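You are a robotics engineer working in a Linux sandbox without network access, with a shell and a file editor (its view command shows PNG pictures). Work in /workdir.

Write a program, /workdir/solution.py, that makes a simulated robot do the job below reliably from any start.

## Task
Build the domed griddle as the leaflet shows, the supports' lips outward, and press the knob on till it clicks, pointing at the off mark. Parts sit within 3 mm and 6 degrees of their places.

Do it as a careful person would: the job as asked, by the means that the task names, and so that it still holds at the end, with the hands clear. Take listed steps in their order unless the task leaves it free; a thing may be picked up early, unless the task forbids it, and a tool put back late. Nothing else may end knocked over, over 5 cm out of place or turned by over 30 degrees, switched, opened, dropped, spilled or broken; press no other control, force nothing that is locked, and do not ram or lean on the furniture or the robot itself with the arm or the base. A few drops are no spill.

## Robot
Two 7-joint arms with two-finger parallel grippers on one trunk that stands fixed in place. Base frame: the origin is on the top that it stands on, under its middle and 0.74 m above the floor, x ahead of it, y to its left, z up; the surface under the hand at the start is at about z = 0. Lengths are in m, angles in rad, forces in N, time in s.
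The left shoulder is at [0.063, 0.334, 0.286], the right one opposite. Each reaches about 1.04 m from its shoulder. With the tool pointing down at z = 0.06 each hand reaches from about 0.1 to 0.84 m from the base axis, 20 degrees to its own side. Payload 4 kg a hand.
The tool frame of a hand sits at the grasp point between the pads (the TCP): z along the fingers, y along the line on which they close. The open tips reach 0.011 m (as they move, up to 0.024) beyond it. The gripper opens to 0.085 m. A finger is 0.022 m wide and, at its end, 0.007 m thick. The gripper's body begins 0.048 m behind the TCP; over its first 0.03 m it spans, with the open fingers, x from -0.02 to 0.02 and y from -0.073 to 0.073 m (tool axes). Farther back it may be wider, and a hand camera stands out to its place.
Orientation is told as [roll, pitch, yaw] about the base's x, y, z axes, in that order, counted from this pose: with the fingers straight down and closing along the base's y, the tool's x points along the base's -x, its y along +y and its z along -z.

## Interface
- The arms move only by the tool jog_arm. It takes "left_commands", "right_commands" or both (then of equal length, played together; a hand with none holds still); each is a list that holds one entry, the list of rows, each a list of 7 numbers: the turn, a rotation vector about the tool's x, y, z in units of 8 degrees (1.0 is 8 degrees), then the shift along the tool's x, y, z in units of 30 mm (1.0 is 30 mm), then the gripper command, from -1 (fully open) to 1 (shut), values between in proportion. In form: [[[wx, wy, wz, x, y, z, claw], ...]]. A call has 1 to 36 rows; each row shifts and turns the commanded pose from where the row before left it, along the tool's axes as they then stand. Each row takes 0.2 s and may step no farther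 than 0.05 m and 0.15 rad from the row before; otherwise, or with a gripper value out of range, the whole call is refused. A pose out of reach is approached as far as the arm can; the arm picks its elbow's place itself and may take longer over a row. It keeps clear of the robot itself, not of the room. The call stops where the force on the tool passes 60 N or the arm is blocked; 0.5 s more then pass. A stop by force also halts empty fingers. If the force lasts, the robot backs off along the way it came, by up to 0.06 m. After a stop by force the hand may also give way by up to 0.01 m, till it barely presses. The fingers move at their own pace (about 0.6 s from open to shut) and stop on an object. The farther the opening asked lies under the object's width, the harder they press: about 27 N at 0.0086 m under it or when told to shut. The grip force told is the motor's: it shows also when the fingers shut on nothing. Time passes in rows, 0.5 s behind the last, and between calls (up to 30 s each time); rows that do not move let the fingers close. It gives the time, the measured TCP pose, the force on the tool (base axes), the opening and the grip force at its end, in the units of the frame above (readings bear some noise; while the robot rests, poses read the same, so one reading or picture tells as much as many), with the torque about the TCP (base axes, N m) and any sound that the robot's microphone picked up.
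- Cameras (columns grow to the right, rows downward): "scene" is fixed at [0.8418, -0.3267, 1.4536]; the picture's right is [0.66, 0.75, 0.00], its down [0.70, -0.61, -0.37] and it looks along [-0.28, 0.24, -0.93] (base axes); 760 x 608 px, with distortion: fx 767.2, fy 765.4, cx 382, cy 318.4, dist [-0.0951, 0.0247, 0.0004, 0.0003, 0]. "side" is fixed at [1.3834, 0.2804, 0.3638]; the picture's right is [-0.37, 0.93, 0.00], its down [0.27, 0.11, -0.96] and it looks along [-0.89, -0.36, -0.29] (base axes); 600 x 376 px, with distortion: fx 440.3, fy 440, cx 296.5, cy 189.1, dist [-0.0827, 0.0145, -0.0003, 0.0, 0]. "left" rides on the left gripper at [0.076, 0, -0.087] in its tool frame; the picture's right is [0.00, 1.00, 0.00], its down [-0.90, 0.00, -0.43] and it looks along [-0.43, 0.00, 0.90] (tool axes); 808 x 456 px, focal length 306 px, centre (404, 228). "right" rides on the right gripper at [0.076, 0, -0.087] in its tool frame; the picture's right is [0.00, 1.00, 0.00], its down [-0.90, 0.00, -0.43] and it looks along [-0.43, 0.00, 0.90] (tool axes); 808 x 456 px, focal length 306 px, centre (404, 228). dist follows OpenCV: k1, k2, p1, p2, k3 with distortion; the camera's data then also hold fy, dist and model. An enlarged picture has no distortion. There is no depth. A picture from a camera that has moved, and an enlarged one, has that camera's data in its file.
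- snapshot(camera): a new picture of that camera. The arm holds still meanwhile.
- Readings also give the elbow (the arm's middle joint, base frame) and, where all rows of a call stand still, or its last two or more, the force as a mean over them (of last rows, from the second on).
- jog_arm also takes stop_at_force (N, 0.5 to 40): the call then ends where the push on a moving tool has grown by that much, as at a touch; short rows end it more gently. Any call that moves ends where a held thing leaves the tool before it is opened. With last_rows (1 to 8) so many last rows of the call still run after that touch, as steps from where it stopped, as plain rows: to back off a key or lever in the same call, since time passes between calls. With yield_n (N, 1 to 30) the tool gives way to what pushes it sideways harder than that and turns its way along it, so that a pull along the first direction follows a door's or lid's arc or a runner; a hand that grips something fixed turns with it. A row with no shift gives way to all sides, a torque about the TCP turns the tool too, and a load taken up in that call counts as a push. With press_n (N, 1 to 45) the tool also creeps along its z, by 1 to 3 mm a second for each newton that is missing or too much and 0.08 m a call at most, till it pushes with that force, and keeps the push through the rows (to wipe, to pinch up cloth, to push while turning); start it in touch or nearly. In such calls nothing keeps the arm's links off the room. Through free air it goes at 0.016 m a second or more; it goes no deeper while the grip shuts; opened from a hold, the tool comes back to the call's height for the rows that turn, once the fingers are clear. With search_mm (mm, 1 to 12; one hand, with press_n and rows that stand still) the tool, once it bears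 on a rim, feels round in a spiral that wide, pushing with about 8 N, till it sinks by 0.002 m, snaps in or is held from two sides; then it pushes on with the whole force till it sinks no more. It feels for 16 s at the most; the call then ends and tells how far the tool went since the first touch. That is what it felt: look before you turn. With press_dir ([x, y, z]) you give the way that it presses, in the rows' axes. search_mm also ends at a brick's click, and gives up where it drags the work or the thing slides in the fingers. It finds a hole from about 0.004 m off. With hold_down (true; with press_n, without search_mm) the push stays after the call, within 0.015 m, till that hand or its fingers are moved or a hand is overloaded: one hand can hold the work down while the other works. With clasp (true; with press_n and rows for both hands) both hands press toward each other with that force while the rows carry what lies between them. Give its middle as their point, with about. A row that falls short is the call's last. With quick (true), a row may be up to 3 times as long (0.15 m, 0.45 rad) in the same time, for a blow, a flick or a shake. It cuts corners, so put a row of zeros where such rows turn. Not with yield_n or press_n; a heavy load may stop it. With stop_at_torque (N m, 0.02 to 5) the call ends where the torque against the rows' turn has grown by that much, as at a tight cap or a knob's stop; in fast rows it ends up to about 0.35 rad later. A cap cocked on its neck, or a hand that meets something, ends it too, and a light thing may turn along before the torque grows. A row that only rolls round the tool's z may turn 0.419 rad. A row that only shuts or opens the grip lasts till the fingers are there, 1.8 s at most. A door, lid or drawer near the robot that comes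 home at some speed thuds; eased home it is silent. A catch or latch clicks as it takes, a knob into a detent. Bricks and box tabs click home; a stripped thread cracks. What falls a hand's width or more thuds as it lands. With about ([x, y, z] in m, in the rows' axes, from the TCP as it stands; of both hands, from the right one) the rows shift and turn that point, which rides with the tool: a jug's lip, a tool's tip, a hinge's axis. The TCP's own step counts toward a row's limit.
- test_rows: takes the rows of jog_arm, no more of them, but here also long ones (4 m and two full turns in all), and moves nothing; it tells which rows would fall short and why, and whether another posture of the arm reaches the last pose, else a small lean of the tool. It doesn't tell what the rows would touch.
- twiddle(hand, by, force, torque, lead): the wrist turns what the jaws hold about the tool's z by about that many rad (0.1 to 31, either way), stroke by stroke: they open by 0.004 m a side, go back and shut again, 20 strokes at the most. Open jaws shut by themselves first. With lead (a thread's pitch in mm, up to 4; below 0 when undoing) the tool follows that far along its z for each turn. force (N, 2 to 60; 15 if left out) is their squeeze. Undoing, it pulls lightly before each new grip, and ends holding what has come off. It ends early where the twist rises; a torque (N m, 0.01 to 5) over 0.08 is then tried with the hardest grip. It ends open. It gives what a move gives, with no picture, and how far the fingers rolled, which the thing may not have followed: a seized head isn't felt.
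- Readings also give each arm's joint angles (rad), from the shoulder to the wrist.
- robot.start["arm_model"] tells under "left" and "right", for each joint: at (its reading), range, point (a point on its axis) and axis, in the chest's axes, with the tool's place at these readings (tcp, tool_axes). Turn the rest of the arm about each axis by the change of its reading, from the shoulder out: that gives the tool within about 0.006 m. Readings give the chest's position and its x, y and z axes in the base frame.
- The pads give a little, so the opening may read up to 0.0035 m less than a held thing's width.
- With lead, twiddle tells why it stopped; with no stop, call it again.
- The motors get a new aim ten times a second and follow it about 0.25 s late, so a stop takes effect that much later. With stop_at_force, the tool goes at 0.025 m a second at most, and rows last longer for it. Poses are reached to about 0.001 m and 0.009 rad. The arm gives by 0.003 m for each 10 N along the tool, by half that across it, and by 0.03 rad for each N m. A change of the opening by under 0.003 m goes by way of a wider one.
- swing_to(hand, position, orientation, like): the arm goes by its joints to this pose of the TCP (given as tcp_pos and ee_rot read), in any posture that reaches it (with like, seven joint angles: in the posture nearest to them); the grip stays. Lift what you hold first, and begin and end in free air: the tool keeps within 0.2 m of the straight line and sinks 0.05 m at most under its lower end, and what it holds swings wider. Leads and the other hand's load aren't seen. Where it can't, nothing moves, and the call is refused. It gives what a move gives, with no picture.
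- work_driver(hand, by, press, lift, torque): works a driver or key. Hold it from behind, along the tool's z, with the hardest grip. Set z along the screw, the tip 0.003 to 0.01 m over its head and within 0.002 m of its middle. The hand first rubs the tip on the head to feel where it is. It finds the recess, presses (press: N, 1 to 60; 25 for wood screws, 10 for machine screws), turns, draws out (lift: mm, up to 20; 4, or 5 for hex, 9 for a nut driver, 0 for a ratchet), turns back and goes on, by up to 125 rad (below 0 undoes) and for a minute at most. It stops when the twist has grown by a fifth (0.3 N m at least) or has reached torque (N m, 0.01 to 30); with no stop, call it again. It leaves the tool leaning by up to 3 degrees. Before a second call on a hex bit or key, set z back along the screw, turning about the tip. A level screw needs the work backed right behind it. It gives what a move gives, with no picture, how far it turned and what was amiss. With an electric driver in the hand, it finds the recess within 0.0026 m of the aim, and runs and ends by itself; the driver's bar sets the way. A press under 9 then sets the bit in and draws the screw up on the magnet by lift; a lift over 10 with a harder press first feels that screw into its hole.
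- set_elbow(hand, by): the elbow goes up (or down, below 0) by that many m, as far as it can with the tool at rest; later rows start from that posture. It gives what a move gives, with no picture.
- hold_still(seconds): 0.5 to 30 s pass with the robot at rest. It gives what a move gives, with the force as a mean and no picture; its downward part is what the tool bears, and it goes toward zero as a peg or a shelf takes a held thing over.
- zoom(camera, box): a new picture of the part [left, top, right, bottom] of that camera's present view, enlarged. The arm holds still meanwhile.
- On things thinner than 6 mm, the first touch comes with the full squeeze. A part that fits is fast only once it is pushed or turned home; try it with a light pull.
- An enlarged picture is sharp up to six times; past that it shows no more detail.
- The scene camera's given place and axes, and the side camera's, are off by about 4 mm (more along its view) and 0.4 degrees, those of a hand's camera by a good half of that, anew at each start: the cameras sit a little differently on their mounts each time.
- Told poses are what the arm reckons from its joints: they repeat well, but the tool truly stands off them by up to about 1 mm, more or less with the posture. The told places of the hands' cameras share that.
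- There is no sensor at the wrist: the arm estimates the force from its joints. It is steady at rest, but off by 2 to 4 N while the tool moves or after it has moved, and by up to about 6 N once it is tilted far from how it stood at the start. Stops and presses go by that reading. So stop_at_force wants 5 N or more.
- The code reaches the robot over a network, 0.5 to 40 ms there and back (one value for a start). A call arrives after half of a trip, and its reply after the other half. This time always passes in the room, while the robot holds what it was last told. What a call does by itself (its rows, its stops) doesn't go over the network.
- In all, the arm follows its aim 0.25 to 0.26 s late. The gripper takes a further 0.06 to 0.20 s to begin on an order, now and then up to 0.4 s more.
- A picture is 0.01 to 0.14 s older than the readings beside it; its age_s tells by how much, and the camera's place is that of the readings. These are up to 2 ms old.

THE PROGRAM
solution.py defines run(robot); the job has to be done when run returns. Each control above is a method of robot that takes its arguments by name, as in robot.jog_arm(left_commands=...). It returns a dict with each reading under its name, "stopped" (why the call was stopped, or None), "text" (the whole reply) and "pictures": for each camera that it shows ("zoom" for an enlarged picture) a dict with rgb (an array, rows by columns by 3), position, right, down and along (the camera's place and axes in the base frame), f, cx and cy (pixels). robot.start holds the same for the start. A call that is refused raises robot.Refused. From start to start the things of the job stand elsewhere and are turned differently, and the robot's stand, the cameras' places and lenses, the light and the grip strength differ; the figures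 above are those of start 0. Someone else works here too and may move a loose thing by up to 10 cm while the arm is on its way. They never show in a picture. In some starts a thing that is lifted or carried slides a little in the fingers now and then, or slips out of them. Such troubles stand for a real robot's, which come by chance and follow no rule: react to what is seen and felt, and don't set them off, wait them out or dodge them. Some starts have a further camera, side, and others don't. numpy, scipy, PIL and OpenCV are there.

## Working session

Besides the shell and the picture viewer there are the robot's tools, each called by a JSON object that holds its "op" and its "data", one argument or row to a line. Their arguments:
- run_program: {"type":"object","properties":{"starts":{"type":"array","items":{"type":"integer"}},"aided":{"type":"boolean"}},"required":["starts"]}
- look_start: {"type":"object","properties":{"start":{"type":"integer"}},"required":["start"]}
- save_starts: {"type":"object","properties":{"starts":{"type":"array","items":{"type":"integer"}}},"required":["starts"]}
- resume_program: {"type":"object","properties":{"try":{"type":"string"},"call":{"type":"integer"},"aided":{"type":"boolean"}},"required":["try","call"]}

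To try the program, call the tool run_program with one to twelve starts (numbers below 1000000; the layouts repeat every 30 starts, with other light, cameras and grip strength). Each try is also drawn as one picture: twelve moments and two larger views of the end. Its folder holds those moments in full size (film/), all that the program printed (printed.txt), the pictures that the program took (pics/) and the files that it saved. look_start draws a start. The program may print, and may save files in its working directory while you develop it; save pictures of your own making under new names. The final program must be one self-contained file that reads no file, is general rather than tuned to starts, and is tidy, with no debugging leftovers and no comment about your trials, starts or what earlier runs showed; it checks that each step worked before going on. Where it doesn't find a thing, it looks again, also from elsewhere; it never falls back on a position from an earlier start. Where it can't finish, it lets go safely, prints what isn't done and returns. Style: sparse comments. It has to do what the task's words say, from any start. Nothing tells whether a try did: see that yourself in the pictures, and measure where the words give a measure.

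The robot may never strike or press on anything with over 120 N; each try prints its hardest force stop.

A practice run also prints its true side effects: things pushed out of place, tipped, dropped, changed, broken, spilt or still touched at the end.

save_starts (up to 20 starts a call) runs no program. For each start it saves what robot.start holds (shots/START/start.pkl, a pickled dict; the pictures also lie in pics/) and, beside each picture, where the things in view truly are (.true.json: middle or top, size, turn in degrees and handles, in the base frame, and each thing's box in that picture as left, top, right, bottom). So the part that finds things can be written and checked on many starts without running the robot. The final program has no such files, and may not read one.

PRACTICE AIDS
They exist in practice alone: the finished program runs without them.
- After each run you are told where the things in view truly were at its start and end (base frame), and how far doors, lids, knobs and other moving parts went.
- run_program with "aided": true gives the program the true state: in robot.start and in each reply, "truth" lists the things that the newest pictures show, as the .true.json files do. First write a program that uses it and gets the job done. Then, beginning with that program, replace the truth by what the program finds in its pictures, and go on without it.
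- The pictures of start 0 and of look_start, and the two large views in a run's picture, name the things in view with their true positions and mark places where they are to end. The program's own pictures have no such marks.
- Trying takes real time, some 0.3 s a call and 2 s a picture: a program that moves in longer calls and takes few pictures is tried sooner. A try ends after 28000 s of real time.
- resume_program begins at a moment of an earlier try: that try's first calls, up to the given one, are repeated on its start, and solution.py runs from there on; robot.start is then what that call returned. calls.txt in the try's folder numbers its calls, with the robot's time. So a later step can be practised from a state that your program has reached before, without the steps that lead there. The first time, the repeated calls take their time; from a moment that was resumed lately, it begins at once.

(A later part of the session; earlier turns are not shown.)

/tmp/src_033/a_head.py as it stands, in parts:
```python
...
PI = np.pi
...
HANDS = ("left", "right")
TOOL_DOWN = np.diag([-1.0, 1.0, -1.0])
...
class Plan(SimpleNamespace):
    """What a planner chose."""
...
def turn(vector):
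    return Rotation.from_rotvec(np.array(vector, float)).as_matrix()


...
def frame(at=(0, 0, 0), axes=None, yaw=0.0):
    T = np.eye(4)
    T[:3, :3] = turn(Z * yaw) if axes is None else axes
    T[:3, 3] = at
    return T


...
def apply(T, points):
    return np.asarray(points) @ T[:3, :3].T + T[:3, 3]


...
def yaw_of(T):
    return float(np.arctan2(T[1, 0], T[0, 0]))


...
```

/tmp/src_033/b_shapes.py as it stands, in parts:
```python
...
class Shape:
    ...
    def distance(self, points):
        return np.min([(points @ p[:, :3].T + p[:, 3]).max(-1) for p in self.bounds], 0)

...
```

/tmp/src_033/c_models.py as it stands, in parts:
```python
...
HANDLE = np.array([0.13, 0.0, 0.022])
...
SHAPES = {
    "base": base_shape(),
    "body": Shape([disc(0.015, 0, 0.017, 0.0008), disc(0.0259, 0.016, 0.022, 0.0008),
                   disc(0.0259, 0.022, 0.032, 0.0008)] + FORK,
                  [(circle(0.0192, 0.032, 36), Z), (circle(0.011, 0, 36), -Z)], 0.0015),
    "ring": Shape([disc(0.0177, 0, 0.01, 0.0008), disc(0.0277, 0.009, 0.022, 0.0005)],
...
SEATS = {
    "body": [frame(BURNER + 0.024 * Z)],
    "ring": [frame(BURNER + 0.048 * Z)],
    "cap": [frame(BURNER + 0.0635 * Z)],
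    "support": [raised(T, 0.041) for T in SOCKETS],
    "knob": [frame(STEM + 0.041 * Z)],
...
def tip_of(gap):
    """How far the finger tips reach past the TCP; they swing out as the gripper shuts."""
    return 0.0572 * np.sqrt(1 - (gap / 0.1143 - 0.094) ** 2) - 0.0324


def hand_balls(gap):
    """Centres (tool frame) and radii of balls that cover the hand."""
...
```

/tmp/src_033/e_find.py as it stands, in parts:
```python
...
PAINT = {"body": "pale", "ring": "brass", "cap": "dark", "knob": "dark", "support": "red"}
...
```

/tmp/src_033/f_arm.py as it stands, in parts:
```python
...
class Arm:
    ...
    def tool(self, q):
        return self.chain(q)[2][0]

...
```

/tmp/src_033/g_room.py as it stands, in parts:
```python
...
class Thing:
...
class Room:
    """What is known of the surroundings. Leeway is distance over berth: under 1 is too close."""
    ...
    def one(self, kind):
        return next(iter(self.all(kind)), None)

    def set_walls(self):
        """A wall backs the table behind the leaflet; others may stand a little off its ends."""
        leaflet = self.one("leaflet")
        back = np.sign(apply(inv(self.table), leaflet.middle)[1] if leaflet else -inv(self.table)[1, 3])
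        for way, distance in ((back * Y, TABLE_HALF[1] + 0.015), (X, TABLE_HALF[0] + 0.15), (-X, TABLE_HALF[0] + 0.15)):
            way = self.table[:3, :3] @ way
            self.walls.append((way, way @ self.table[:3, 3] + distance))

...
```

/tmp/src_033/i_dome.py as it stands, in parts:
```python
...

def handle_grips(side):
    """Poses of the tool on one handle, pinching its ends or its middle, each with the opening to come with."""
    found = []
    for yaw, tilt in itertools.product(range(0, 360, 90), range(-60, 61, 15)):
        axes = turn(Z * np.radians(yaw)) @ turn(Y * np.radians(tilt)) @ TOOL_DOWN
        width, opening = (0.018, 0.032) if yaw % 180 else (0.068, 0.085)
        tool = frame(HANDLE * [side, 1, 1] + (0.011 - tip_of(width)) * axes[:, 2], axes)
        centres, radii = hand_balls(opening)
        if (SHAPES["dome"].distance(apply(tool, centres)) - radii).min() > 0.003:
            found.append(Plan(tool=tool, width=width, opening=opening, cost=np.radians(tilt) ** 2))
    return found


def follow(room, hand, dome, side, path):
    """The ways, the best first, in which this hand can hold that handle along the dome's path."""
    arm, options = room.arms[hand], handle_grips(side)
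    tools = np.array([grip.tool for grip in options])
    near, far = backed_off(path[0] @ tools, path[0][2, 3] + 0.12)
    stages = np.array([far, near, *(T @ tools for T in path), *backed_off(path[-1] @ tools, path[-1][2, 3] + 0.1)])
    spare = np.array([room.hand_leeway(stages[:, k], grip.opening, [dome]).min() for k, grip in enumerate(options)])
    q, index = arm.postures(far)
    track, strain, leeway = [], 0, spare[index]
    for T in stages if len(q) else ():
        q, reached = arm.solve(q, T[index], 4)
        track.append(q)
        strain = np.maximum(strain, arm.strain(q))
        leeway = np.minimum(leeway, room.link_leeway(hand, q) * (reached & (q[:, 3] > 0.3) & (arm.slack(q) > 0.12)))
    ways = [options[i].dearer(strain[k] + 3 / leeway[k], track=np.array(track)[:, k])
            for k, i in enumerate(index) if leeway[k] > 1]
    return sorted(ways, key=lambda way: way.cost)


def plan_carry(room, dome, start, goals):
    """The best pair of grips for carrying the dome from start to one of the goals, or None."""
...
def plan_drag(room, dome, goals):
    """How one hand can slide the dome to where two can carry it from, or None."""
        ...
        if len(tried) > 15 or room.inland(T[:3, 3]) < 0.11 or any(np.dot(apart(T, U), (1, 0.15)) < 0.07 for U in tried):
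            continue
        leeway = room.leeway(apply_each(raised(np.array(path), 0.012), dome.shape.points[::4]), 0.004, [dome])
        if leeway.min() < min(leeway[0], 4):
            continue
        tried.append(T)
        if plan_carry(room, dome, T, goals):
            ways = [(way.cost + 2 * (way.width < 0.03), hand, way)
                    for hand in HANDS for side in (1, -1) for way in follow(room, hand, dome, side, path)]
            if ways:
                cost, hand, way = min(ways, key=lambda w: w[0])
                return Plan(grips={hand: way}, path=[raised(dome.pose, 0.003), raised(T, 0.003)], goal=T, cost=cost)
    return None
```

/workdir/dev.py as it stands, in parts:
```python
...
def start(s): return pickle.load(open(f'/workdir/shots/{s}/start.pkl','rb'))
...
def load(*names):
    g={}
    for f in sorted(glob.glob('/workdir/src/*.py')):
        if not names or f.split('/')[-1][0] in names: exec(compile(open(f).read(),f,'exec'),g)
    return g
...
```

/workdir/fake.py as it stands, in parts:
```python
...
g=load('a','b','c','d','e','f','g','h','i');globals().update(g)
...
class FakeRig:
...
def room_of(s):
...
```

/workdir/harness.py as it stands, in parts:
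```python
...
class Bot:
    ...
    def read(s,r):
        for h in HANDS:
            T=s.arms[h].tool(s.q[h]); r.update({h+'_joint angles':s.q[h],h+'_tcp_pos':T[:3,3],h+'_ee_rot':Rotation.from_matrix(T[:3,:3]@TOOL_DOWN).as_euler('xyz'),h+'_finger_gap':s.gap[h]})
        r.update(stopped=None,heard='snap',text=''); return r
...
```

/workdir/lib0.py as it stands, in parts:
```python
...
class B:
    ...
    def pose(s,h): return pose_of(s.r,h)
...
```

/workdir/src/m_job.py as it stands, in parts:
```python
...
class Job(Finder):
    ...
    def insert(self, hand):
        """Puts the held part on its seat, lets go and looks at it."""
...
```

```bash
cd /workdir && cat t1.py fake.py harness.py | head -150; cat src/l_finder.py
```

```text
from fake import *
from multiprocessing import Pool
import os
def job(s):
    f=f'/tmp/room{s}.pkl'
    room=room_of(s)
    base,dome=room.one('base'),room.one('dome')
    room.things=[t for t in room.things if t.kind not in PAINT]
    for k in PAINT:
        for seat in SEATS[k]:
            t=Thing(k,base.pose@seat); t.seat=seat; room.things.append(t)
    t0=time.time()
    p=plan_carry(room,dome,dome.pose,[base.pose@SEATS['dome'][0]@frame(yaw=a) for a in (0,PI)])
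    if p: return ''
    G=[base.pose@SEATS['dome'][0]@frame(yaw=a) for a in (0,PI)]
    d=plan_drag(room,dome,G); t1=time.time()-t0
    p=d and plan_carry(room,dome,d.goal,G)
    o=f"{s:2d} dome{dome.pose[:2,3]} y{np.degrees(wrap(yaw_of(dome.pose),PI)):4.0f} base{base.pose[:2,3]} y{np.degrees(yaw_of(base.pose)):4.0f} {time.time()-t0:.1f}s "
    if d: o+=f'drag{d.goal[:2,3]-dome.pose[:2,3]} {np.degrees(apart(d.goal,dome.pose)[1]):.0f} c{d.cost:.1f} '
    if p: o+=f"c{p.cost:.1f} rot{np.degrees(apart(dome.pose,p.goal)[1]):.0f} sp{spacing(*[g.balls for g in p.grips.values()]).min():.2f} "+" ".join(f"{h[0]}:w{g.width} lean{np.degrees(np.arccos(-g.tool[2,2]*.99999)):.0f} c{g.cost:.1f}" for h,g in p.grips.items())
    return o
with Pool(2) as p: print("\n".join(filter(None,p.map(job,STARTS))))
from dev import *
import time
g=load('a','b','c','d','e','f','g','h','i');globals().update(g)
np.set_printoptions(precision=3,suppress=True,linewidth=170)
LIE={}
class FakeRig:
    def __init__(s,d):
        s.arms={h:Arm(d['arm_model'][h],d['chest position']) for h in HANDS}
        s.q={h:np.array(d[h+'_joint angles']) for h in HANDS}; s.held={h:None for h in HANDS}
    def joints(s,h): return s.q[h]
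    def gap(s,h): return 0.06
def views_of(d):
    arms={h:Arm(d['arm_model'][h],d['chest position']) for h in HANDS}
    out=[]
    for c in ('scene','left','right'):
        v=View(d['pictures'][c]); sol=list(SHAPES['trunk'].solids)
        for h,a in arms.items():
            pl,ax,T=a.chain(np.array(d[h+'_joint angles'])); C,R=a.balls(pl); T=T[0]
            sol.append(disc(0.062,0,0.3,count=12)+a.shoulder*[1,1,0])
            sol+=[c_+1.15*r*BALL for c_,r in zip(C[0],R)]
            if h==c: sol+=[apply(T,s) for s in hand_outline(d[h+'_finger_gap'])]
            else:
                C,R=hand_balls(d[h+'_finger_gap']); sol+=[c_+(r+0.012)*BALL for c_,r in zip(apply(T,C),R)]
        v.draw(v.clear,sol,0); t=table_tint(v)
        if t is not None: sort_colours(v,t); out.append(v)
    return out
def true_pose(t):
    k=t['name'].split()[-1]; c=np.array(t['centre']); R=turn(Z*np.radians(t['yaw']))
    if k=='support' and t['tilt']>45:
        R=R@(turn(X*PI/2) if c[2]<0.009 else turn(Z*PI/2)@turn(Y*PI/2))
        return k,frame(c-R@SHAPES[k].middle,R)
    if k=='body': c=c-0.007*R[:,0]
    return k,frame([c[0],c[1],t['foot_top_z'][0]],R)
def room_of(s):
    d=start(s); room=Room(FakeRig(d)); V=views_of(d)
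    room.table=scan('table',V,(0.35,0),0.5,0.012)[0][1]
    for t in truth(s): room.things.append(Thing(*true_pose(t)))
    room.set_walls()
    r=scan('rack',V,room.table[:2,3],0.66,0.006)[0][1]
    room.things.append(Thing('rack',fit_pose(SHAPES['rack'],r,V,[.005,.005,1e-4,1e-4,1e-4,.05])[0]))
    return room
"""Kinematic stand-in: perfect perception, checks planning only.  usage: harness.py drop_probability seed [starts]"""
from dev import *
import time, os, traceback
from multiprocessing import Pool
G=load(); globals().update(G)
np.set_printoptions(precision=2,suppress=True,linewidth=170)
def layout(s):
    f=f'/tmp/lay{s}.pkl'
    if not os.path.exists(f):
        import fake
        r=fake.room_of(s); pickle.dump((r.table,[(t.kind,t.pose) for t in r.things[3:]]),open(f,'wb'))
    return pickle.load(open(f,'rb'))
def where(): return '/'.join([f.name for f in traceback.extract_stack() if 'm_job' in f.filename][-2:])
class Bot:
    class Refused(Exception): pass
    def __init__(s,n):
        s.start=start(n); d=s.start; s.q={h:np.array(d[h+'_joint angles']) for h in HANDS}; s.gap=dict.fromkeys(HANDS,0.085); s.width={}; s.time=0; s.notes=[]; s.swings=0; s.top=0
        s.arms={h:Arm(d['arm_model'][h],d['chest position']) for h in HANDS}; s.start=s.read(dict(d))
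    def read(s,r):
        for h in HANDS:
            T=s.arms[h].tool(s.q[h]); r.update({h+'_joint angles':s.q[h],h+'_tcp_pos':T[:3,3],h+'_ee_rot':Rotation.from_matrix(T[:3,:3]@TOOL_DOWN).as_euler('xyz'),h+'_finger_gap':s.gap[h]})
        r.update(stopped=None,heard='snap',text=''); return r
    def swing_to(s,hand,like,**k):
        s.time+=np.abs(s.q[hand]-like).max()/0.35+0.75; s.q[hand]=np.array(like); s.swings+=1
        if s.job.rig.held[hand]: s.top=max(s.top,k['position'][2])
        return s.read({})
    def test_rows(s,**k): return dict(text='')
    def jog_arm(s,**k):
        touch=None
        for h in HANDS:
            if h+'_commands' in k:
                T=s.arms[h].tool(s.q[h]); rows=np.array(k[h+'_commands'][0])
                if k.get('stop_at_force') and s.job.rig.held[h] and len(rows)>4 and len(rows)<36: rows=rows[:-3]
                for r in rows:
                    assert np.linalg.norm(r[3:6])*0.03<=0.05 and np.radians(8*np.linalg.norm(r[:3]))<=0.15
                    T=T@frame(r[3:6]*0.03,turn(np.radians(8*r[:3]))); q,ok=s.arms[h].solve(s.q[h][None],T[None],4); s.q[h]=q[0]
                    if not ok[0]: s.notes.append(f'short@{len(s.job.story)}'+where())
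                if k.get('stop_at_force') and s.job.rig.held[h]: touch='touch'
                s.gap[h]=s.width[h] if rows[-1,6]==1 else (1-rows[-1,6])*0.0425; s.time+=0.2*len(rows)+0.7
        r=s.read({}); r['stopped']=touch; s.job.rig.state=r
        H=s.job.rig.held; s.job.rig.held=dict.fromkeys(HANDS); sp=spacing(s.job.room.balls('left'),s.job.room.balls('right'))[0]; s.job.rig.held=H
        if sp<0.025: s.notes.append(f'arms{sp:.3f}@{len(s.job.story)}'+where())
        return r
def dropped(room,kind,near,rng):
    for _ in range(200):
        at=near*[1,1,0]+np.r_[rng.normal(0,0.06,2),0]; base=room.one('base')
        if base.distance(at+0.02*Z)<-0.005: at[2]=PLATE
        rolls=ROLLS[kind]; T=rests(kind,at,rolls[rng.integers(len(rolls))],7); T=T[rng.integers(len(T))]
        if kind!='support': T=T@frame(yaw=rng.uniform(0,2*PI))
        P=apply(T,SHAPES[kind].points)
        if P[:,2].min()>at[2]-0.001 and room.inland(at)>0.03 and all(t.distance(P).min()>(-0.0005 if t is base and at[2] else 0.002) for t in room.things): return T
class Fake(Job):
    def survey(s):
        s.room.table,things=layout(s.n); s.room.things+=[Thing(*t) for t in things]; s.room.set_walls()
    def spot(s,v): pass
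    def look_round(s,*a): pass
    def calibrate(s,hand):
        if hand in s.rig.fixes: return
        V=[]
        for o in circle(0.04,PLATE,3): s.visit(apply(s.room.one('base').pose,o),0.27,[hand],V); V.append(s.rig.snapshot(hand))
        s.rig.fixes[hand]=np.eye(4)
    def measure_base(s,*a): pass
    def measure_dome(s,*a,**k): pass
    def examine(s,th,*a,**k): return Sighting(score=1,colour=1,edges=0.9,pose=th.pose)
    def in_hand(s,*a): return 0,0
    def sits(s,*a): return True
    def take_dome(s,plan): s.bot.width.update({h:g.width for h,g in plan.grips.items()}); return super().take_dome(plan)
    def take(s,plan,*a):
        s.bot.width[plan.hand]=plan.width; r=super().take(plan,*a); s.story.append(plan.thing.kind[0]+plan.hand[0].upper())
        if s.rng.random()<s.p and s.drops<2:
            s.drops+=1; th=plan.thing; w=s.rng.random()**2; T=dropped(s.room,th.kind,th.middle*(1-w)+w*s.room.one('base').middle,s.rng)
            if T is not None:
                s.story.append(f'DROP{T[:3,3]}up{T[2,:3]}'); s.room.things.append(Thing(th.kind,T)); s.rig.held[plan.hand]=None; s.bot.width[plan.hand]=0; s.bot.gap[plan.hand]=0
                raise Trouble('drop')
        return r
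    def set_down(s,hand,*a):
        th=s.rig.held[hand].thing; super().set_down(hand,*a); tilt=np.degrees(np.arccos(th.pose[2,2]*.99999)); s.story.append(f'down{tilt:.0f}')
        if 20<tilt<85:
            up=th.pose[2,:3]; to={'body':56,'knob':90}.get(th.kind,0); ax=unit(np.cross(Z,th.pose[:3,2])); R=turn(ax*np.radians(to-tilt))@th.pose[:3,:3]
            th.pose=frame([*th.pose[:2,3],0],R)
        th.pose[2,3]-=apply(th.pose,th.shape.vertices)[:,2].min()
Rig.snapshot=Rig.zoom=lambda s,h,*a,**k: SimpleNamespace(tool=s.tool(h) if h in HANDS else None)
G['fit_round']=G['fit_pose']=lambda sh,T,*a,**k:(T,1)
_route=Room.route
def route(s,hand,goal):
    t0=time.process_time(); r=_route(s,hand,goal); s.stats.append((r is not None,time.process_time()-t0))
    if r is None and os.environ.get('DUMP'): pickle.dump(dict(n=s.n,hand=hand,goal=goal,q=dict(s.rig.robot.q),gap=dict(s.rig.robot.gap),things=[(t.kind,t.pose) for t in s.things[3:]],held={h:l and (l.thing.kind,l.grip) for h,l in s.rig.held.items()}),open(f'/tmp/fail_{s.n}_{len(s.stats)}.pkl','wb'))
# ---------------------------------------------------------------- keeping track of things

# How many there are of each kind, and the score from which a sighting counts; big things come first.
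WANTED = {"base": (1, 0.4), "dome": (1, 0.25), "leaflet": (1, 0.4), "rack": (1, 0.35), "ring": (1, 0.45),
          "support": (3, 0.3), "cap": (1, 0.42), "body": (1, 0.48), "knob": (1, 0.5)}


def fills(thing, place):
    """Whether a part is in the place, not counting turns that make no difference."""
    T = inv(place) @ thing.pose
    idle = yaw_of(T) - (0 if thing.kind in ROUND else wrap(yaw_of(T), PI if thing.kind == "dome" else 2 * PI))
    distance, angle = apart(frame(yaw=idle), T)
    return distance < 0.0025 and angle < 0.085


def distance_between(one, another):
    return np.linalg.norm(one.middle - another.middle)


class Finder(Mover):
    """Keeps what is known of the room up to date."""

    def __init__(self, robot):
        super().__init__(robot)
        self.refuted, self.unseen, self.focus, self.searches = [], [], None, 0

    def behind(self, views, thing):
        """The views, told what may hide the thing."""
        carried = [(load.thing.shape, self.rig.tool(hand) @ load.grip) for hand, load in self.rig.loads().items()
                   if load.thing is not thing]
        near = [(t.shape, t.pose) for t in self.room.things if t is not thing and not t.rough
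                and distance_between(t, thing) < t.shape.radius + thing.shape.radius + 0.06]
        for view in views:
            view.blockers = carried + near
        return views

    def missing(self, kind):
        return WANTED[kind][0] - len(self.room.all(kind))

    def candidates(self, kind, views, count):
        """The likeliest places on the table for one more thing of that kind."""
        room = self.room
        taken = [t.middle for t in room.things if t.kind in PAINT] + [p for k, p in self.refuted if k == kind]

        def allowed(points, _):
            free = room.inland(points) > 0
            for middle in taken if kind in PAINT else ():
                free &= np.linalg.norm(points - middle * [1, 1, 0], axis=-1) > 0.028
            return free

        views = [copy.copy(view) for view in views]
        covers = [t for t in room.things if t.kind not in (*PAINT, "rack") or t.seat is not None]
        if kind == "dome" and not room.free_seats("knob"):
            covers = room.all("leaflet") + room.all("trunk")
        for view in views:
            view.clear = view.draw(view.clear.copy(), [apply(t.pose, s) for t in covers for s in t.shape.solids], 0)
        return scan(kind, views, room.table[:2, 3], 0.72, 0.004 if kind in PAINT else 0.006, allowed, count)

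    def spot(self, views):
        """Adds the missing things that the views show."""
        for kind, (_, sure) in WANTED.items():
            for score, T in self.candidates(kind, views, self.missing(kind)) if self.missing(kind) else ():
                if score > sure:
                    thing = Thing(kind, T)
                    if kind not in PAINT:
                        thing.pose = fit_pose(thing.shape, T, self.behind(views, thing), LEVEL, ROUGH)[0]
                    self.room.things.append(thing)

    def survey(self):
        rig, room = self.rig, self.room
        views = [rig.view(camera, rig.state["pictures"][camera]) for camera in ("scene", *HANDS)]
        room.table = scan("table", views, (0.35, 0), 0.5, 0.012)[0][1]
        self.spot(views)
        room.set_walls()

    def plan_search(self, focus):
        """Takes every place on the table and on the base as not yet looked at; those near the focus come first."""
        room = self.room
        places = apply(room.table, patch((-0.58, 0.58), (-0.405, 0.405), 0.012, (30, 21)))
        places = places[np.min([t.distance(places) for t in room.things if t.kind not in PAINT], 0) > 0.012]
        tops = [apply(base.pose, patch((-0.08, 0.08), (-0.1, 0.1), PLATE + 0.045, (4, 5))) for base in room.all("base")]
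        self.unseen, self.focus, self.refuted = np.vstack([places, *tops]), focus * [1, 1, 0], []

    def forget(self, thing):
        """Drops a thing that isn't where it was thought to be."""
        self.room.things.remove(thing)
        if thing.studied or not len(self.unseen):
            self.plan_search(thing.middle)
        if not thing.studied:
            self.refuted.append((thing.kind, thing.middle))

    def in_sight(self, view, points):
        view.blockers = [(thing.shape, thing.pose) for thing in self.room.things]
        return view.unblocked(points) & view.holds(view.project(points), 25)

    def comb(self, kind, hand, view, places):
        """Takes a closer look at the likeliest places in a hand's view, on the table and on the base."""
        poses = [T for score, T in self.candidates(kind, [view], 4) if score > 0.1 and view.scale(T[:3, 3]) > 550]
        poses += [frame((x, y, PLATE)) for x, y, z in places if z > PLATE]
        taken = [t.middle for t in self.room.things if t.kind in PAINT] + [p for k, p in self.refuted if k == kind]
        sightings = sorted((self.examine(Thing(kind, T), [view], 0.03) for T in poses), key=lambda seen: -seen.score)
        things = [Thing(kind, seen.pose) for seen in sightings if seen.edges > 0.2]
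        for thing in [t for t in things if all(np.linalg.norm(t.middle - place) > 0.012 for place in taken)][:2]:
            views = [self.rig.zoom(hand, thing.middle, 0.055)]
            if self.examine(thing, views, 0.02) or self.examine(thing, views, 0.02, LEANING):
                if all(np.linalg.norm(thing.middle - place) > 0.012 for place in taken):
                    return self.room.things.append(thing)

    def look_further(self, kind, overview):
        """Looks from close by at the next place, rather at one that is hidden in the overview."""
        places = self.unseen
        point = places[np.argmin(np.linalg.norm(places - self.focus, axis=1) + 0.1 * self.in_sight(overview, places))]
        done = np.linalg.norm(places - point, axis=1) < 0.045
        self.unseen = places[~done]
        if any(len(self.room.lookouts(hand, point, 0.28)[0]) for hand in HANDS):
            hand = self.visit(point, 0.28)
            view = self.rig.snapshot(hand)
            done |= self.in_sight(view, places) & (np.linalg.norm(places - view.eye, axis=1) < 0.42)
            self.unseen = places[~done]
            if kind in PAINT:
                self.comb(kind, hand, view, places[done])
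            self.spot([view])

    def search(self, kind):
        """Looks from place to place till all things of that kind are known; returns the loose ones."""
        if self.missing(kind) and not len(self.unseen) and self.searches < 3:
            self.plan_search(self.room.table[:3, 3])
            self.searches += 1
        while self.missing(kind) and len(self.unseen):
            overview = self.rig.snapshot("scene")
            self.spot([overview])
            if self.missing(kind):
                self.look_further(kind, overview)
        if not self.room.loose(kind):
            raise Trouble(f"the {kind} is nowhere to be seen")
        return self.room.loose(kind)

    def move_base(self, T):
        base = self.room.one("base")
        for thing in self.room.things:
            if thing.seat is not None:
                thing.pose = T @ inv(base.pose) @ thing.pose
        base.pose = T

    def calibrate(self, hand):
        """Finds how the hand's camera sits on its mount, from three views of the base."""
        rig, (base,), views = self.rig, self.search("base"), []
        for offset in circle(0.04, PLATE, 3):
            self.visit(apply(base.pose, offset), 0.27, [hand], views)
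            views += self.behind([rig.snapshot(hand)], base)
        self.move_base(scan("base", views, base.middle, 0.13, 0.004)[0][1])

        def poses(x):
            T = base.pose @ frame((*x[6:8], 0), yaw=x[8])
            return [view.told @ inv(nudge(x[:6])) @ inv(view.told) @ T for view in views]

        spread = [0.003] * 3 + [0.005] * 3 + [0.005, 0.005, 0.05]
        x, share = fit_edges([base.shape] * 3, self.behind(views, base), poses, spread, (0.008,) + COARSE)
        if share < 0.35:
            raise Trouble("the base doesn't show clearly")
        rig.fixes[hand] = nudge(x[:6])
        self.move_base(base.pose @ frame((*x[6:8], 0), yaw=x[8]))

    def measure_base(self, views, reaches=COARSE):
        base = self.room.one("base")
        T, share = fit_pose(base.shape, base.pose, self.behind(views, base), LEVEL, reaches)
        if share < 0.35:
            T = scan("base", [views[0], self.rig.snapshot("scene")], base.middle, 0.13, 0.004)[0][1]
            T, share = fit_round(base.shape, T, views, LEVEL, 0.01)
            if share < 0.35:
                raise Trouble("the base doesn't show clearly")
        self.move_base(T)

    def measure_dome(self, views):
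        dome = self.room.one("dome")
        spread = LEVEL if dome.pose[2, 3] < 0.003 else LEANING
        T, share = fit_round(dome.shape, dome.pose, self.behind(views, dome), spread, 0.012)
        if share < 0.5:
            flat = fit_round(dome.shape, scan("dome", views, dome.middle, 0.14, 0.004)[0][1], views, LEVEL, 0.012)
            leaning = fit_round(dome.shape, leaning_dome(views, dome.pose, self.room.random), views, LEANING, 0.008)
            T, share = max((T, share), flat, (leaning[0], leaning[1] - 0.1), key=lambda fit: fit[1])
        if share < 0.35:
            self.forget(dome)
            raise Trouble("the dome isn't where it was")
        dome.pose, dome.studied = T, True

    def measure_over_base(self, dome, views):
        """Measures the dome against the base, with each camera free to be a little off; tells whether it shows."""
        base = self.room.one("base")
        self.measure_base(views)
        dome.pose, share = fit_round(dome.shape, dome.pose, self.behind(views, dome), HELD, 0.006)

        def both(x):
            return base.pose @ frame((*x[:2], 0), yaw=x[2]), dome.pose @ nudge(x[3:9])

        def poses(x):
            errors = [view.pose @ nudge(y) @ inv(view.pose) for view, y in zip(views, x[9:].reshape(-1, 6))]
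            return [error @ T for T in both(x) for error in errors]

        shapes, sights = zip(*[(t.shape, copy.copy(view)) for t in (base, dome) for view in self.behind(views, t)])
        spread = (0.004, 0.004, 0.03, *HELD, *CAMERA_PLAY * len(views))
        T, dome.pose = both(fit_edges(shapes, sights, poses, spread, FINE)[0])
        self.move_base(T)
        return share > 0.3

    def examine(self, thing, views, within, spread=RESTING):
        """Finds how a loose part lies, near where it is thought to be."""
        room, base, kind, (x, y, z) = self.room, self.room.one("base"), thing.kind, thing.middle
        holes = [base.pose @ seat for seat in room.free_seats(kind)]
        if kind == "support":
            holes += [rack.pose @ T for rack in room.all("rack") for T in RACK_HOLES]
        holes = [T for T in holes if np.linalg.norm(T[:2, 3] - (x, y)) < within + 0.015]
        solid = [t for t in room.things if t.kind in ("base", "dome", "rack", "leaflet") or t.seat is not None]
        inset = (PLATE_HALF - np.abs(apply(inv(base.pose), thing.middle)[:2])).min()
        levels = [0] if z < PLATE - 0.004 or inset < -within else [PLATE] if inset > within else [0, PLATE]
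        levels += [t.top for t in solid if t.kind in ("rack", "body", *ROUND) and t.distance([x, y, t.top]) < 0.01][-1:]
        rolls = ROLLS[kind] + (LEANS[kind == "support"] if spread is LEANING else ())
        poses = [T for level in levels for roll in rolls
                 for T in rests(kind, (x, y, level), roll, 15 if kind == "support" or roll[0] % 180 else 360)]
        poses += [T @ frame(yaw=yaw) for T in holes for yaw in (0, PI)]
        twins = [t.middle for t in room.all(kind) if t is not thing and not t.rough]
        bore = min(thing.shape.half[0] + 0.008, 0.022)

        def intrusion(T):
            points = apply(T, thing.shape.points[::5])
            if any(np.linalg.norm(apply(T, thing.shape.middle) - twin) < 0.01 for twin in twins):
                return np.inf
            depths = -np.min([t.distance(points) + 0.008 * (t.kind == "leaflet") for t in solid], 0)
            for hole in holes:
                depths[np.linalg.norm((points - hole[:3, 3])[:, :2], axis=1) < bore] = 0
            depth = max(depths.max(), -points[:, 2].min())
            return max(depth, -depth - 0.012, -room.inland(points.mean(0)))

        seen = identify(kind, self.behind(views, thing), poses + [thing.pose], within, spread, intrusion)
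        if seen:
            thing.pose, thing.rough = seen.pose, False
        return seen

    def look_round(self, thing, view):
        """Brings what stands near the thing up to date."""
        room = self.room
        for fixture in room.loose("rack", "leaflet"):
            views = self.behind([view], fixture)
            if fixture.distance(thing.middle) < 0.15 and len(edge_samples(fixture.shape, fixture.pose, view)[0]) > 90:
                T, share = fit_round(fixture.shape, fixture.pose, views, LEVEL, 0.008)
                fixture.pose = T if share > 0.4 else fixture.pose
        for near in room.loose(*PAINT):
            if near is not thing and distance_between(near, thing) < 0.13:
                seen = self.examine(near, [view], 0.025)
                if not seen and seen.colour < 0.3 and view.unblocked(near.middle + near.shape.radius * BALL).all():
                    room.things.remove(near)
                    self.plan_search(near.middle)
        self.spot([view])

    def study(self, thing, hands=HANDS):
        """Looks at a loose part and its neighbours from close by; from two sides if it may lean on something."""
        rig = self.rig
        if not any(len(self.room.lookouts(hand, thing.middle, 0.22)[0]) for hand in HANDS):
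            self.forget(thing)
            raise Trouble(f"the {thing.kind} is out of reach")
        hand = self.visit(thing.middle, 0.22, hands)
        self.look_round(thing, rig.snapshot(hand))
        views = [rig.zoom(hand, thing.middle, 0.06)]
        seen = self.examine(thing, views, 0.028)
        if not seen or seen.edges < (0.65 if thing.trail else 0.5):
            views.append(rig.zoom(self.visit(thing.middle, 0.22, HANDS, views), thing.middle, 0.06))
            level = self.examine(thing, views, 0.028)
            leaning = self.examine(thing, views, 0.028, LEANING)
            if level and (leaning.edges < level.edges + 0.1 or leaning.score < level.score):
                thing.pose = level.pose
            elif not (level or leaning or seen or self.examine(thing, views[1:], 0.028)):
                self.forget(thing)
                raise Trouble(f"the {thing.kind} isn't where it was")
        thing.studied = True

    def sits(self, thing, hand):
        """Whether the hand's camera shows the part on its seat."""
        place = self.room.one("base").pose @ thing.seat
        views = self.behind([self.rig.zoom(hand, apply(place, thing.shape.middle), 0.045)], thing)
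        if thing.kind == "knob" and not views[0].unblocked(apply(place, POINTER)).all():
            return False
        seen = identify(thing.kind, views, [place, place @ frame(yaw=PI)], 0.004, SEATED)
        if seen:
            thing.pose = seen.pose
        return bool(seen) and fills(thing, place)

    def check(self, thing):
        """Takes a closer look, from two sides if need be, at a part that may not sit right."""
        views = []
        for _ in range(2):
            hand = self.visit(thing.middle, 0.2, HANDS, views)
            views = [self.rig.snapshot(hand)]
            self.measure_base(views)
            if self.sits(thing, hand):
                return
        thing.seat = None
        raise Trouble(f"the {thing.kind} doesn't sit right")
```

```bash
cd /workdir && export OMP_NUM_THREADS=1 OPENBLAS_NUM_THREADS=1 && cat > far.py <<'EOF'
from fake import *
import os
def layout(s):
    f=f'/tmp/lay{s}.pkl'
    if not os.path.exists(f):
        r=room_of(s); pickle.dump((r.table,[(t.kind,t.pose) for t in r.things[3:]]),open(f,'wb'))
    return pickle.load(open(f,'rb'))
def built(s):
    room=Room(FakeRig(start(s))); room.table,things=layout(s); room.things+=[Thing(*t) for t in things if t[0] not in PAINT]; room.set_walls()
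    base=room.one('base')
    for k in PAINT:
        for seat in SEATS[k]:
            t=Thing(k,base.pose@seat); t.seat=seat; room.things.append(t)
    return room,room.one('dome'),[base.pose@SEATS['dome'][0]@frame(yaw=a) for a in (0,PI)]
if __name__=='__main__':
    room,dome,G=built(163)
    print([a.shoulder for a in room.arms.values()],[(a.upper,a.fore,a.hand) for a in room.arms.values()],room.table[:3,3],np.degrees(yaw_of(room.table)),room.walls)
    dome.pose=frame((0.941,-0.082,0),yaw=np.radians(92))
    for side in (1,-1):
        print('side',side,[(g.width,np.round(g.tool[:3,2],2),np.round(g.tool[:3,0],2)) for g in handle_grips(side)] if side==1 else '')
        for h in HANDS:
            W=follow(room,h,dome,side,[dome.pose]); print(h,side,np.linalg.norm(apply(dome.pose,HANDLE*[side,1,1])-room.arms[h].shoulder),len(W),[(w.width,np.round(w.tool[:3,2],2),round(w.cost,1),w.track[:,3].round(2)) for w in W[:2]])
    t0=time.time(); print(plan_carry(room,dome,dome.pose,G) is not None); d=plan_drag(room,dome,G); print(d and d.goal,time.time()-t0)
EOF
python3 far.py
```

```text
[array([0.06 , 0.33 , 0.286]), array([ 0.06 , -0.33 ,  0.286])] [(np.float64(0.42077673179542036), np.float64(0.3143010726360471), np.float64(0.3095000807094952)), (np.float64(0.42086269767233336), np.float64(0.31441664341380426), np.float64(0.3095004601908242))] [ 0.506 -0.036  0.   ] 0.0 [(array([ 0., -1.,  0.]), np.float64(0.476)), (array([1., 0., 0.]), np.float64(1.256)), (array([-1.,  0.,  0.]), np.float64(0.244))]
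side 1 [(0.068, array([ 0.26,  0.  , -0.97]), array([-0.97,  0.  , -0.26])), (0.068, array([ 0.,  0., -1.]), array([-1.,  0.,  0.])), (0.068, array([-0.26,  0.  , -0.97]), array([-0.97,  0.  ,  0.26])), (0.068, array([-0.5 ,  0.  , -0.87]), array([-0.87,  0.  ,  0.5 ])), (0.068, array([-0.71,  0.  , -0.71]), array([-0.71,  0.  ,  0.71])), (0.068, array([-0.87,  0.  , -0.5 ]), array([-0.5 ,  0.  ,  0.87])), (0.018, array([ 0.  ,  0.5 , -0.87]), array([-0.  , -0.87, -0.5 ])), (0.018, array([ 0.  ,  0.26, -0.97]), array([-0.  , -0.97, -0.26])), (0.018, array([ 0.,  0., -1.]), array([-0., -1.,  0.])), (0.018, array([-0.  , -0.26, -0.97]), array([-0.  , -0.97,  0.26])), (0.018, array([-0.  , -0.5 , -0.87]), array([-0.  , -0.87,  0.5 ])), (0.068, array([-0.87,  0.  , -0.5 ]), array([ 0.5 , -0.  , -0.87])), (0.068, array([-0.71,  0.  , -0.71]), array([ 0.71, -0.  , -0.71])), (0.068, array([-0.5 ,  0.  , -0.87]), array([ 0.87, -0.  , -0.5 ])), (0.068, array([-0.26,  0.  , -0.97]), array([ 0.97, -0.  , -0.26])), (0.068, array([ 0.,  0., -1.]), array([ 1., -0.,  0.])), (0.068, array([ 0.26, -0.  , -0.97]), array([ 0.97, -0.  ,  0.26])), (0.068, array([ 0.5 , -0.  , -0.87]), array([ 0.87, -0.  ,  0.5 ])), (0.018, array([-0.  , -0.5 , -0.87]), array([ 0.  ,  0.87, -0.5 ])), (0.018, array([-0.  , -0.26, -0.97]), array([ 0.  ,  0.97, -0.26])), (0.018, array([ 0.,  0., -1.]), array([0., 1., 0.])), (0.018, array([ 0.  ,  0.26, -0.97]), array([0.  , 0.97, 0.26])), (0.018, array([ 0.  ,  0.5 , -0.87]), array([0.  , 0.87, 0.5 ]))]
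left 1 0.95796707509168 0 []
right 1 0.9903657823633576 0 []
side -1 
left -1 1.0713795606787966 0 []
right -1 0.9316580365798465 0 []
False
None 14.717357158660889
```

```bash
cd /workdir && export OMP_NUM_THREADS=1 OPENBLAS_NUM_THREADS=1 && cat > /tmp/g.py <<'EOF'
import sys; sys.path.insert(0,'/workdir')
from far import *
side=1
for yaw in (90,):
  for tilt in (30,40,45,50,55,60,65):
    for roll in (-20,-10,0,10,20):
        axes=turn(Y*np.radians(roll))@turn(Z*np.radians(yaw))@turn(Y*np.radians(tilt))@TOOL_DOWN
        best=[]
        for depth in (0.012,0.010,0.008):
            bite=(depth-0.011*abs(axes[2,0]))/abs(axes[2,2])
            L=[]
            for al in np.arange(-0.016,0.0161,0.001):
                tool=frame(HANDLE+al*Y+(bite-tip_of(0.018))*axes[:,2],axes); c,r=hand_balls(0.032)
                L.append(((SHAPES['dome'].distance(apply(tool,c))-r).min(),al,(apply(tool,c)[:,2]-r).min()))
            best.append((bite,*max(L)))
        print(tilt,roll,axes[:,2].round(2),axes[:,0].round(2),(np.array(best)*1e3).round(1).tolist())
EOF
python3 /tmp/g.py
```

```text
30 -20 [ 0.3  -0.5  -0.81] [-0.17 -0.87  0.47] [[8.4, 2.6, -4.0, 3.6], [5.9, 3.1, -5.0, 5.6], [3.5, 3.4, -4.0, 7.6]]
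30 -10 [ 0.15 -0.5  -0.85] [-0.09 -0.87  0.49] [[7.7, 3.8, -2.0, 7.5], [5.4, 4.1, -2.0, 9.5], [3.0, 4.1, -3.0, 11.5]]
30 0 [-0.   -0.5  -0.87] [-0.   -0.87  0.5 ] [[7.5, 4.7, -1.0, 11.3], [5.2, 4.9, -2.0, 13.3], [2.9, 5.5, -2.0, 15.3]]
30 10 [-0.15 -0.5  -0.85] [ 0.09 -0.87  0.49] [[7.7, 5.0, 0.0, 7.5], [5.4, 6.2, -1.0, 9.5], [3.0, 7.1, -2.0, 11.5]]
30 20 [-0.3  -0.5  -0.81] [ 0.17 -0.87  0.47] [[8.4, 6.2, 1.0, 3.6], [5.9, 6.9, 0.0, 5.6], [3.5, 7.0, -1.0, 7.6]]
40 -20 [ 0.26 -0.64 -0.72] [-0.22 -0.77  0.6 ] [[7.4, 1.9, -6.0, 3.6], [4.7, 1.1, -7.0, 5.6], [1.9, 1.5, -8.0, 7.6]]
40 -10 [ 0.13 -0.64 -0.75] [-0.11 -0.77  0.63] [[6.7, 2.5, -4.0, 7.4], [4.0, 3.2, -5.0, 9.4], [1.4, 3.9, -6.0, 11.4]]
40 0 [-0.   -0.64 -0.77] [-0.   -0.77  0.64] [[6.4, 3.7, -2.0, 11.3], [3.8, 5.1, -4.0, 13.3], [1.2, 6.3, -6.0, 15.3]]
40 10 [-0.13 -0.64 -0.75] [ 0.11 -0.77  0.63] [[6.7, 5.8, -2.0, 7.4], [4.0, 6.6, -4.0, 9.4], [1.4, 7.1, -5.0, 11.4]]
40 20 [-0.26 -0.64 -0.72] [ 0.22 -0.77  0.6 ] [[7.4, 6.9, -2.0, 3.6], [4.7, 6.9, -2.0, 5.6], [1.9, 6.9, -2.0, 7.6]]
45 -20 [ 0.24 -0.71 -0.66] [-0.24 -0.71  0.66] [[7.1, 1.3, -6.0, 3.6], [4.0, 0.6, -8.0, 5.6], [1.0, 0.8, -9.0, 7.6]]
45 -10 [ 0.12 -0.71 -0.7 ] [-0.12 -0.71  0.7 ] [[6.2, 1.5, -5.0, 7.4], [3.4, 2.1, -6.0, 9.4], [0.5, 3.6, -7.0, 11.4]]
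45 0 [-0.   -0.71 -0.71] [-0.   -0.71  0.71] [[6.0, 3.5, -4.0, 11.2], [3.1, 4.9, -6.0, 13.2], [0.3, 6.6, -8.0, 15.2]]
45 10 [-0.12 -0.71 -0.7 ] [ 0.12 -0.71  0.7 ] [[6.2, 5.7, -3.0, 7.4], [3.4, 7.0, -6.0, 9.4], [0.5, 7.1, -7.0, 11.4]]
45 20 [-0.24 -0.71 -0.66] [ 0.24 -0.71  0.66] [[7.1, 6.9, -3.0, 3.6], [4.0, 6.9, -3.0, 5.6], [1.0, 7.0, -4.0, 7.6]]
50 -20 [ 0.22 -0.77 -0.6 ] [-0.26 -0.64  0.72] [[6.8, -0.4, -11.0, 3.5], [3.4, 0.6, -9.0, 5.5], [0.1, 0.3, -11.0, 7.5]]
50 -10 [ 0.11 -0.77 -0.63] [-0.13 -0.64  0.75] [[5.8, 0.7, -7.0, 7.3], [2.7, 1.5, -9.0, 9.3], [-0.5, 3.3, -11.0, 11.3]]
50 0 [-0.   -0.77 -0.64] [-0.   -0.64  0.77] [[5.6, 3.3, -6.0, 11.2], [2.4, 4.5, -8.0, 13.2], [-0.7, 5.9, -11.0, 15.2]]
50 10 [-0.11 -0.77 -0.63] [ 0.13 -0.64  0.75] [[5.8, 5.0, -6.0, 7.3], [2.7, 6.6, -8.0, 9.3], [-0.5, 7.1, -8.0, 11.3]]
50 20 [-0.22 -0.77 -0.6 ] [ 0.26 -0.64  0.72] [[6.8, 6.8, -5.0, 3.5], [3.4, 6.9, -5.0, 5.5], [0.1, 7.0, -5.0, 7.5]]
55 -20 [ 0.2  -0.82 -0.54] [-0.28 -0.57  0.77] [[6.6, -2.1, -1.0, 3.4], [2.8, -0.9, -9.0, 5.4], [-0.9, 0.5, -13.0, 7.4]]
55 -10 [ 0.1  -0.82 -0.56] [-0.14 -0.57  0.81] [[5.5, 0.5, -8.0, 7.2], [2.0, 1.5, -11.0, 9.2], [-1.5, 2.9, -14.0, 11.2]]
55 0 [-0.   -0.82 -0.57] [-0.   -0.57  0.82] [[5.2, 3.2, -8.0, 11.1], [1.7, 4.0, -10.0, 13.1], [-1.8, 5.6, -13.0, 15.1]]
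55 10 [-0.1  -0.82 -0.56] [ 0.14 -0.57  0.81] [[5.5, 4.7, -7.0, 7.2], [2.0, 6.2, -10.0, 9.2], [-1.5, 7.0, -13.0, 11.2]]
55 20 [-0.2  -0.82 -0.54] [ 0.28 -0.57  0.77] [[6.6, 6.2, -6.0, 3.4], [2.8, 6.9, -6.0, 5.4], [-0.9, 7.0, -7.0, 7.4]]
60 -20 [ 0.17 -0.87 -0.47] [-0.3  -0.5   0.81] [[6.5, -2.4, -2.0, 3.3], [2.2, -2.1, -5.0, 5.3], [-2.0, -1.2, -14.0, 7.3]]
60 -10 [ 0.09 -0.87 -0.49] [-0.15 -0.5   0.85] [[5.3, -0.1, -8.0, 7.1], [1.3, 1.6, -13.0, 9.1], [-2.8, 1.8, -16.0, 11.1]]
60 0 [-0.   -0.87 -0.5 ] [-0.   -0.5   0.87] [[4.9, 2.1, -9.0, 11.0], [0.9, 3.7, -13.0, 13.0], [-3.1, 5.0, -16.0, 15.0]]
60 10 [-0.09 -0.87 -0.49] [ 0.15 -0.5   0.85] [[5.3, 4.4, -9.0, 7.1], [1.3, 5.5, -12.0, 9.1], [-2.8, 6.7, -15.0, 11.1]]
60 20 [-0.17 -0.87 -0.47] [ 0.3  -0.5   0.81] [[6.5, 5.7, -7.0, 3.3], [2.2, 6.8, -11.0, 5.3], [-2.0, 6.9, -9.0, 7.3]]
65 -20 [ 0.14 -0.91 -0.4 ] [-0.31 -0.42  0.85] [[6.6, -2.4, -2.0, 3.2], [1.6, -2.2, 10.0, 5.2], [-3.4, -2.3, -9.0, 7.2]]
65 -10 [ 0.07 -0.91 -0.42] [-0.16 -0.42  0.89] [[5.2, -2.5, -15.0, 7.0], [0.4, -0.6, -13.0, 9.0], [-4.4, -1.0, -16.0, 11.0]]
65 0 [-0.   -0.91 -0.42] [-0.   -0.42  0.91] [[4.8, 0.7, -10.0, 8.6], [0.1, 2.7, -15.0, 10.6], [-4.7, 2.1, -16.0, 12.6]]
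65 10 [-0.07 -0.91 -0.42] [ 0.16 -0.42  0.89] [[5.2, 3.5, -9.0, 7.0], [0.4, 4.5, -13.0, 9.0], [-4.4, 5.0, -16.0, 11.0]]
65 20 [-0.14 -0.91 -0.4 ] [ 0.31 -0.42  0.85] [[6.6, 4.8, -8.0, 3.2], [1.6, 6.3, -12.0, 5.2], [-3.4, 7.0, -16.0, 7.2]]
```

```bash
cd /workdir && export OMP_NUM_THREADS=1 OPENBLAS_NUM_THREADS=1 && python3 - <<'EOF'
p='src/i_dome.py'; s=open(p).read()
a=s.index('def handle_grips'); b=s.index('def follow')
s=s[:a]+'''def handle_grips(side, steep):
    """Poses of the tool on one handle, pinching its ends or its middle, each with the opening to come with."""
    found = []
    for yaw, tilt in itertools.product(range(0, 360, 90), range(-60, 61, 15)):
        axes = turn(Z * np.radians(yaw)) @ turn(Y * np.radians(tilt)) @ TOOL_DOWN
        width, opening = (0.018, 0.032) if yaw % 180 else (0.068, 0.085)
        centres, radii = hand_balls(opening)
        # Leaning steeply along the handle, a finger fits between the struts only with a corner of its tip.
        for edge, bite in [(0, 0.011), (0.0045, 0.0075), (0.006, 0.011)][:3 if steep and yaw % 180 else 1]:
            tool = frame(HANDLE * [side, 1, 1] + axes @ [edge * np.sign(tilt), 0, bite - tip_of(width)], axes)
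            if (SHAPES["dome"].distance(apply(tool, centres)) - radii).min() > 0.003:
                found.append(Plan(tool=tool, width=width, opening=opening, cost=np.radians(tilt) ** 2))
                break
    return found


'''+s[b:]
s=s.replace("def follow(room, hand, dome, side, path):","def follow(room, hand, dome, side, path, steep=False):").replace("handle_grips(side)\n","handle_grips(side, steep)\n")
s=s.replace("for way in follow(room, hand, dome, side, path)]","for way in follow(room, hand, dome, side, path, True)]")
open(p,'w').write(s)
EOF
sed -i 's/handle_grips(side)\]/handle_grips(side,True) if g.width<.03]/; s/follow(room,h,dome,side,\[dome.pose\])/follow(room,h,dome,side,[dome.pose],True)/' far.py; python3 far.py; python3 - <<'EOF'
import sys; sys.path.insert(0,'/workdir')
from far import *
for g in handle_grips(1,True):
    if g.width<.03:
        c,r=hand_balls(0.032); tips=apply(g.tool,np.array([[.011,0,tip_of(.018)],[-.011,0,tip_of(.018)]]))-HANDLE
        print(g.tool[:3,2].round(2),round((SHAPES['dome'].distance(apply(g.tool,c))-r).min()*1e3,1),(tips*1e3).round(1).tolist())
EOF
```

```text
[array([0.06 , 0.33 , 0.286]), array([ 0.06 , -0.33 ,  0.286])] [(np.float64(0.42077673179542036), np.float64(0.3143010726360471), np.float64(0.3095000807094952)), (np.float64(0.42086269767233336), np.float64(0.31441664341380426), np.float64(0.3095004601908242))] [ 0.506 -0.036  0.   ] 0.0 [(array([ 0., -1.,  0.]), np.float64(0.476)), (array([1., 0., 0.]), np.float64(1.256)), (array([-1.,  0.,  0.]), np.float64(0.244))]
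side 1 [(0.018, array([ 0.  ,  0.87, -0.5 ]), array([-0.  , -0.5 , -0.87])), (0.018, array([ 0.  ,  0.71, -0.71]), array([-0.  , -0.71, -0.71])), (0.018, array([ 0.  ,  0.5 , -0.87]), array([-0.  , -0.87, -0.5 ])), (0.018, array([ 0.  ,  0.26, -0.97]), array([-0.  , -0.97, -0.26])), (0.018, array([ 0.,  0., -1.]), array([-0., -1.,  0.])), (0.018, array([-0.  , -0.26, -0.97]), array([-0.  , -0.97,  0.26])), (0.018, array([-0.  , -0.5 , -0.87]), array([-0.  , -0.87,  0.5 ])), (0.018, array([-0.  , -0.71, -0.71]), array([-0.  , -0.71,  0.71])), (0.018, array([-0.  , -0.87, -0.5 ]), array([-0.  , -0.5 ,  0.87])), (0.018, array([-0.  , -0.87, -0.5 ]), array([ 0.  ,  0.5 , -0.87])), (0.018, array([-0.  , -0.71, -0.71]), array([ 0.  ,  0.71, -0.71])), (0.018, array([-0.  , -0.5 , -0.87]), array([ 0.  ,  0.87, -0.5 ])), (0.018, array([-0.  , -0.26, -0.97]), array([ 0.  ,  0.97, -0.26])), (0.018, array([ 0.,  0., -1.]), array([0., 1., 0.])), (0.018, array([ 0.  ,  0.26, -0.97]), array([0.  , 0.97, 0.26])), (0.018, array([ 0.  ,  0.5 , -0.87]), array([0.  , 0.87, 0.5 ])), (0.018, array([ 0.  ,  0.71, -0.71]), array([0.  , 0.71, 0.71])), (0.018, array([ 0.  ,  0.87, -0.5 ]), array([0.  , 0.5 , 0.87]))]
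left 1 0.95796707509168 27 [(0.018, array([-0.  , -0.71, -0.71]), np.float64(1.3), array([0.7 , 0.53, 0.52, 0.53, 0.64])), (0.018, array([-0.  , -0.71, -0.71]), np.float64(1.3), array([0.69, 0.53, 0.52, 0.53, 0.64]))]
right 1 0.9903657823633576 10 [(0.018, array([-0.  , -0.87, -0.5 ]), np.float64(1.9), array([0.83, 0.57, 0.53, 0.57, 0.75])), (0.018, array([-0.  , -0.87, -0.5 ]), np.float64(1.9), array([0.84, 0.58, 0.55, 0.58, 0.76]))]
side -1 
left -1 1.0713795606787966 0 []
right -1 0.9316580365798465 17 [(0.018, array([-0.  , -0.71, -0.71]), np.float64(1.3), array([1.  , 0.88, 0.87, 0.88, 0.96])), (0.018, array([-0.  , -0.71, -0.71]), np.float64(1.4), array([1.01, 0.89, 0.88, 0.89, 0.97]))]
False
[[ 0.225 -0.974  0.     0.781]
 [ 0.974  0.225  0.     0.078]
 [ 0.     0.     1.     0.   ]
 [ 0.     0.     0.     1.   ]] 1.6825320720672607
[ 0.    0.87 -0.5 ] 3.1 [[0.0, 7.0, -9.8], [0.0, 18.0, 9.2]]
[ 0.    0.71 -0.71] 5.0 [[0.0, 0.7, -9.9], [0.0, 16.3, 5.7]]
[ 0.    0.5  -0.87] 4.0 [[0.0, -4.0, -15.0], [0.0, 15.0, -4.0]]
[ 0.    0.26 -0.97] 5.9 [[0.0, -7.8, -13.5], [0.0, 13.5, -7.8]]
[ 0.  0. -1.] 6.5 [[0.0, -11.0, -11.0], [0.0, 11.0, -11.0]]
[-0.   -0.26 -0.97] 5.9 [[0.0, -13.5, -7.8], [0.0, 7.8, -13.5]]
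[-0.   -0.5  -0.87] 4.0 [[0.0, -15.0, -4.0], [0.0, 4.0, -15.0]]
[-0.   -0.71 -0.71] 5.0 [[0.0, -16.3, 5.7], [0.0, -0.7, -9.9]]
[-0.   -0.87 -0.5 ] 3.1 [[0.0, -18.0, 9.2], [0.0, -7.0, -9.8]]
[-0.   -0.87 -0.5 ] 3.1 [[0.0, -7.0, -9.8], [0.0, -18.0, 9.2]]
[-0.   -0.71 -0.71] 5.0 [[0.0, -0.7, -9.9], [0.0, -16.3, 5.7]]
[-0.   -0.5  -0.87] 4.0 [[0.0, 4.0, -15.0], [0.0, -15.0, -4.0]]
[-0.   -0.26 -0.97] 5.9 [[0.0, 7.8, -13.5], [0.0, -13.5, -7.8]]
[ 0.  0. -1.] 6.5 [[0.0, 11.0, -11.0], [0.0, -11.0, -11.0]]
[ 0.    0.26 -0.97] 5.9 [[0.0, 13.5, -7.8], [0.0, -7.8, -13.5]]
[ 0.    0.5  -0.87] 4.0 [[0.0, 15.0, -4.0], [0.0, -4.0, -15.0]]
[ 0.    0.71 -0.71] 5.0 [[0.0, 16.3, 5.7], [0.0, 0.7, -9.9]]
[ 0.    0.87 -0.5 ] 3.1 [[0.0, 18.0, 9.2], [0.0, 7.0, -9.8]]
```

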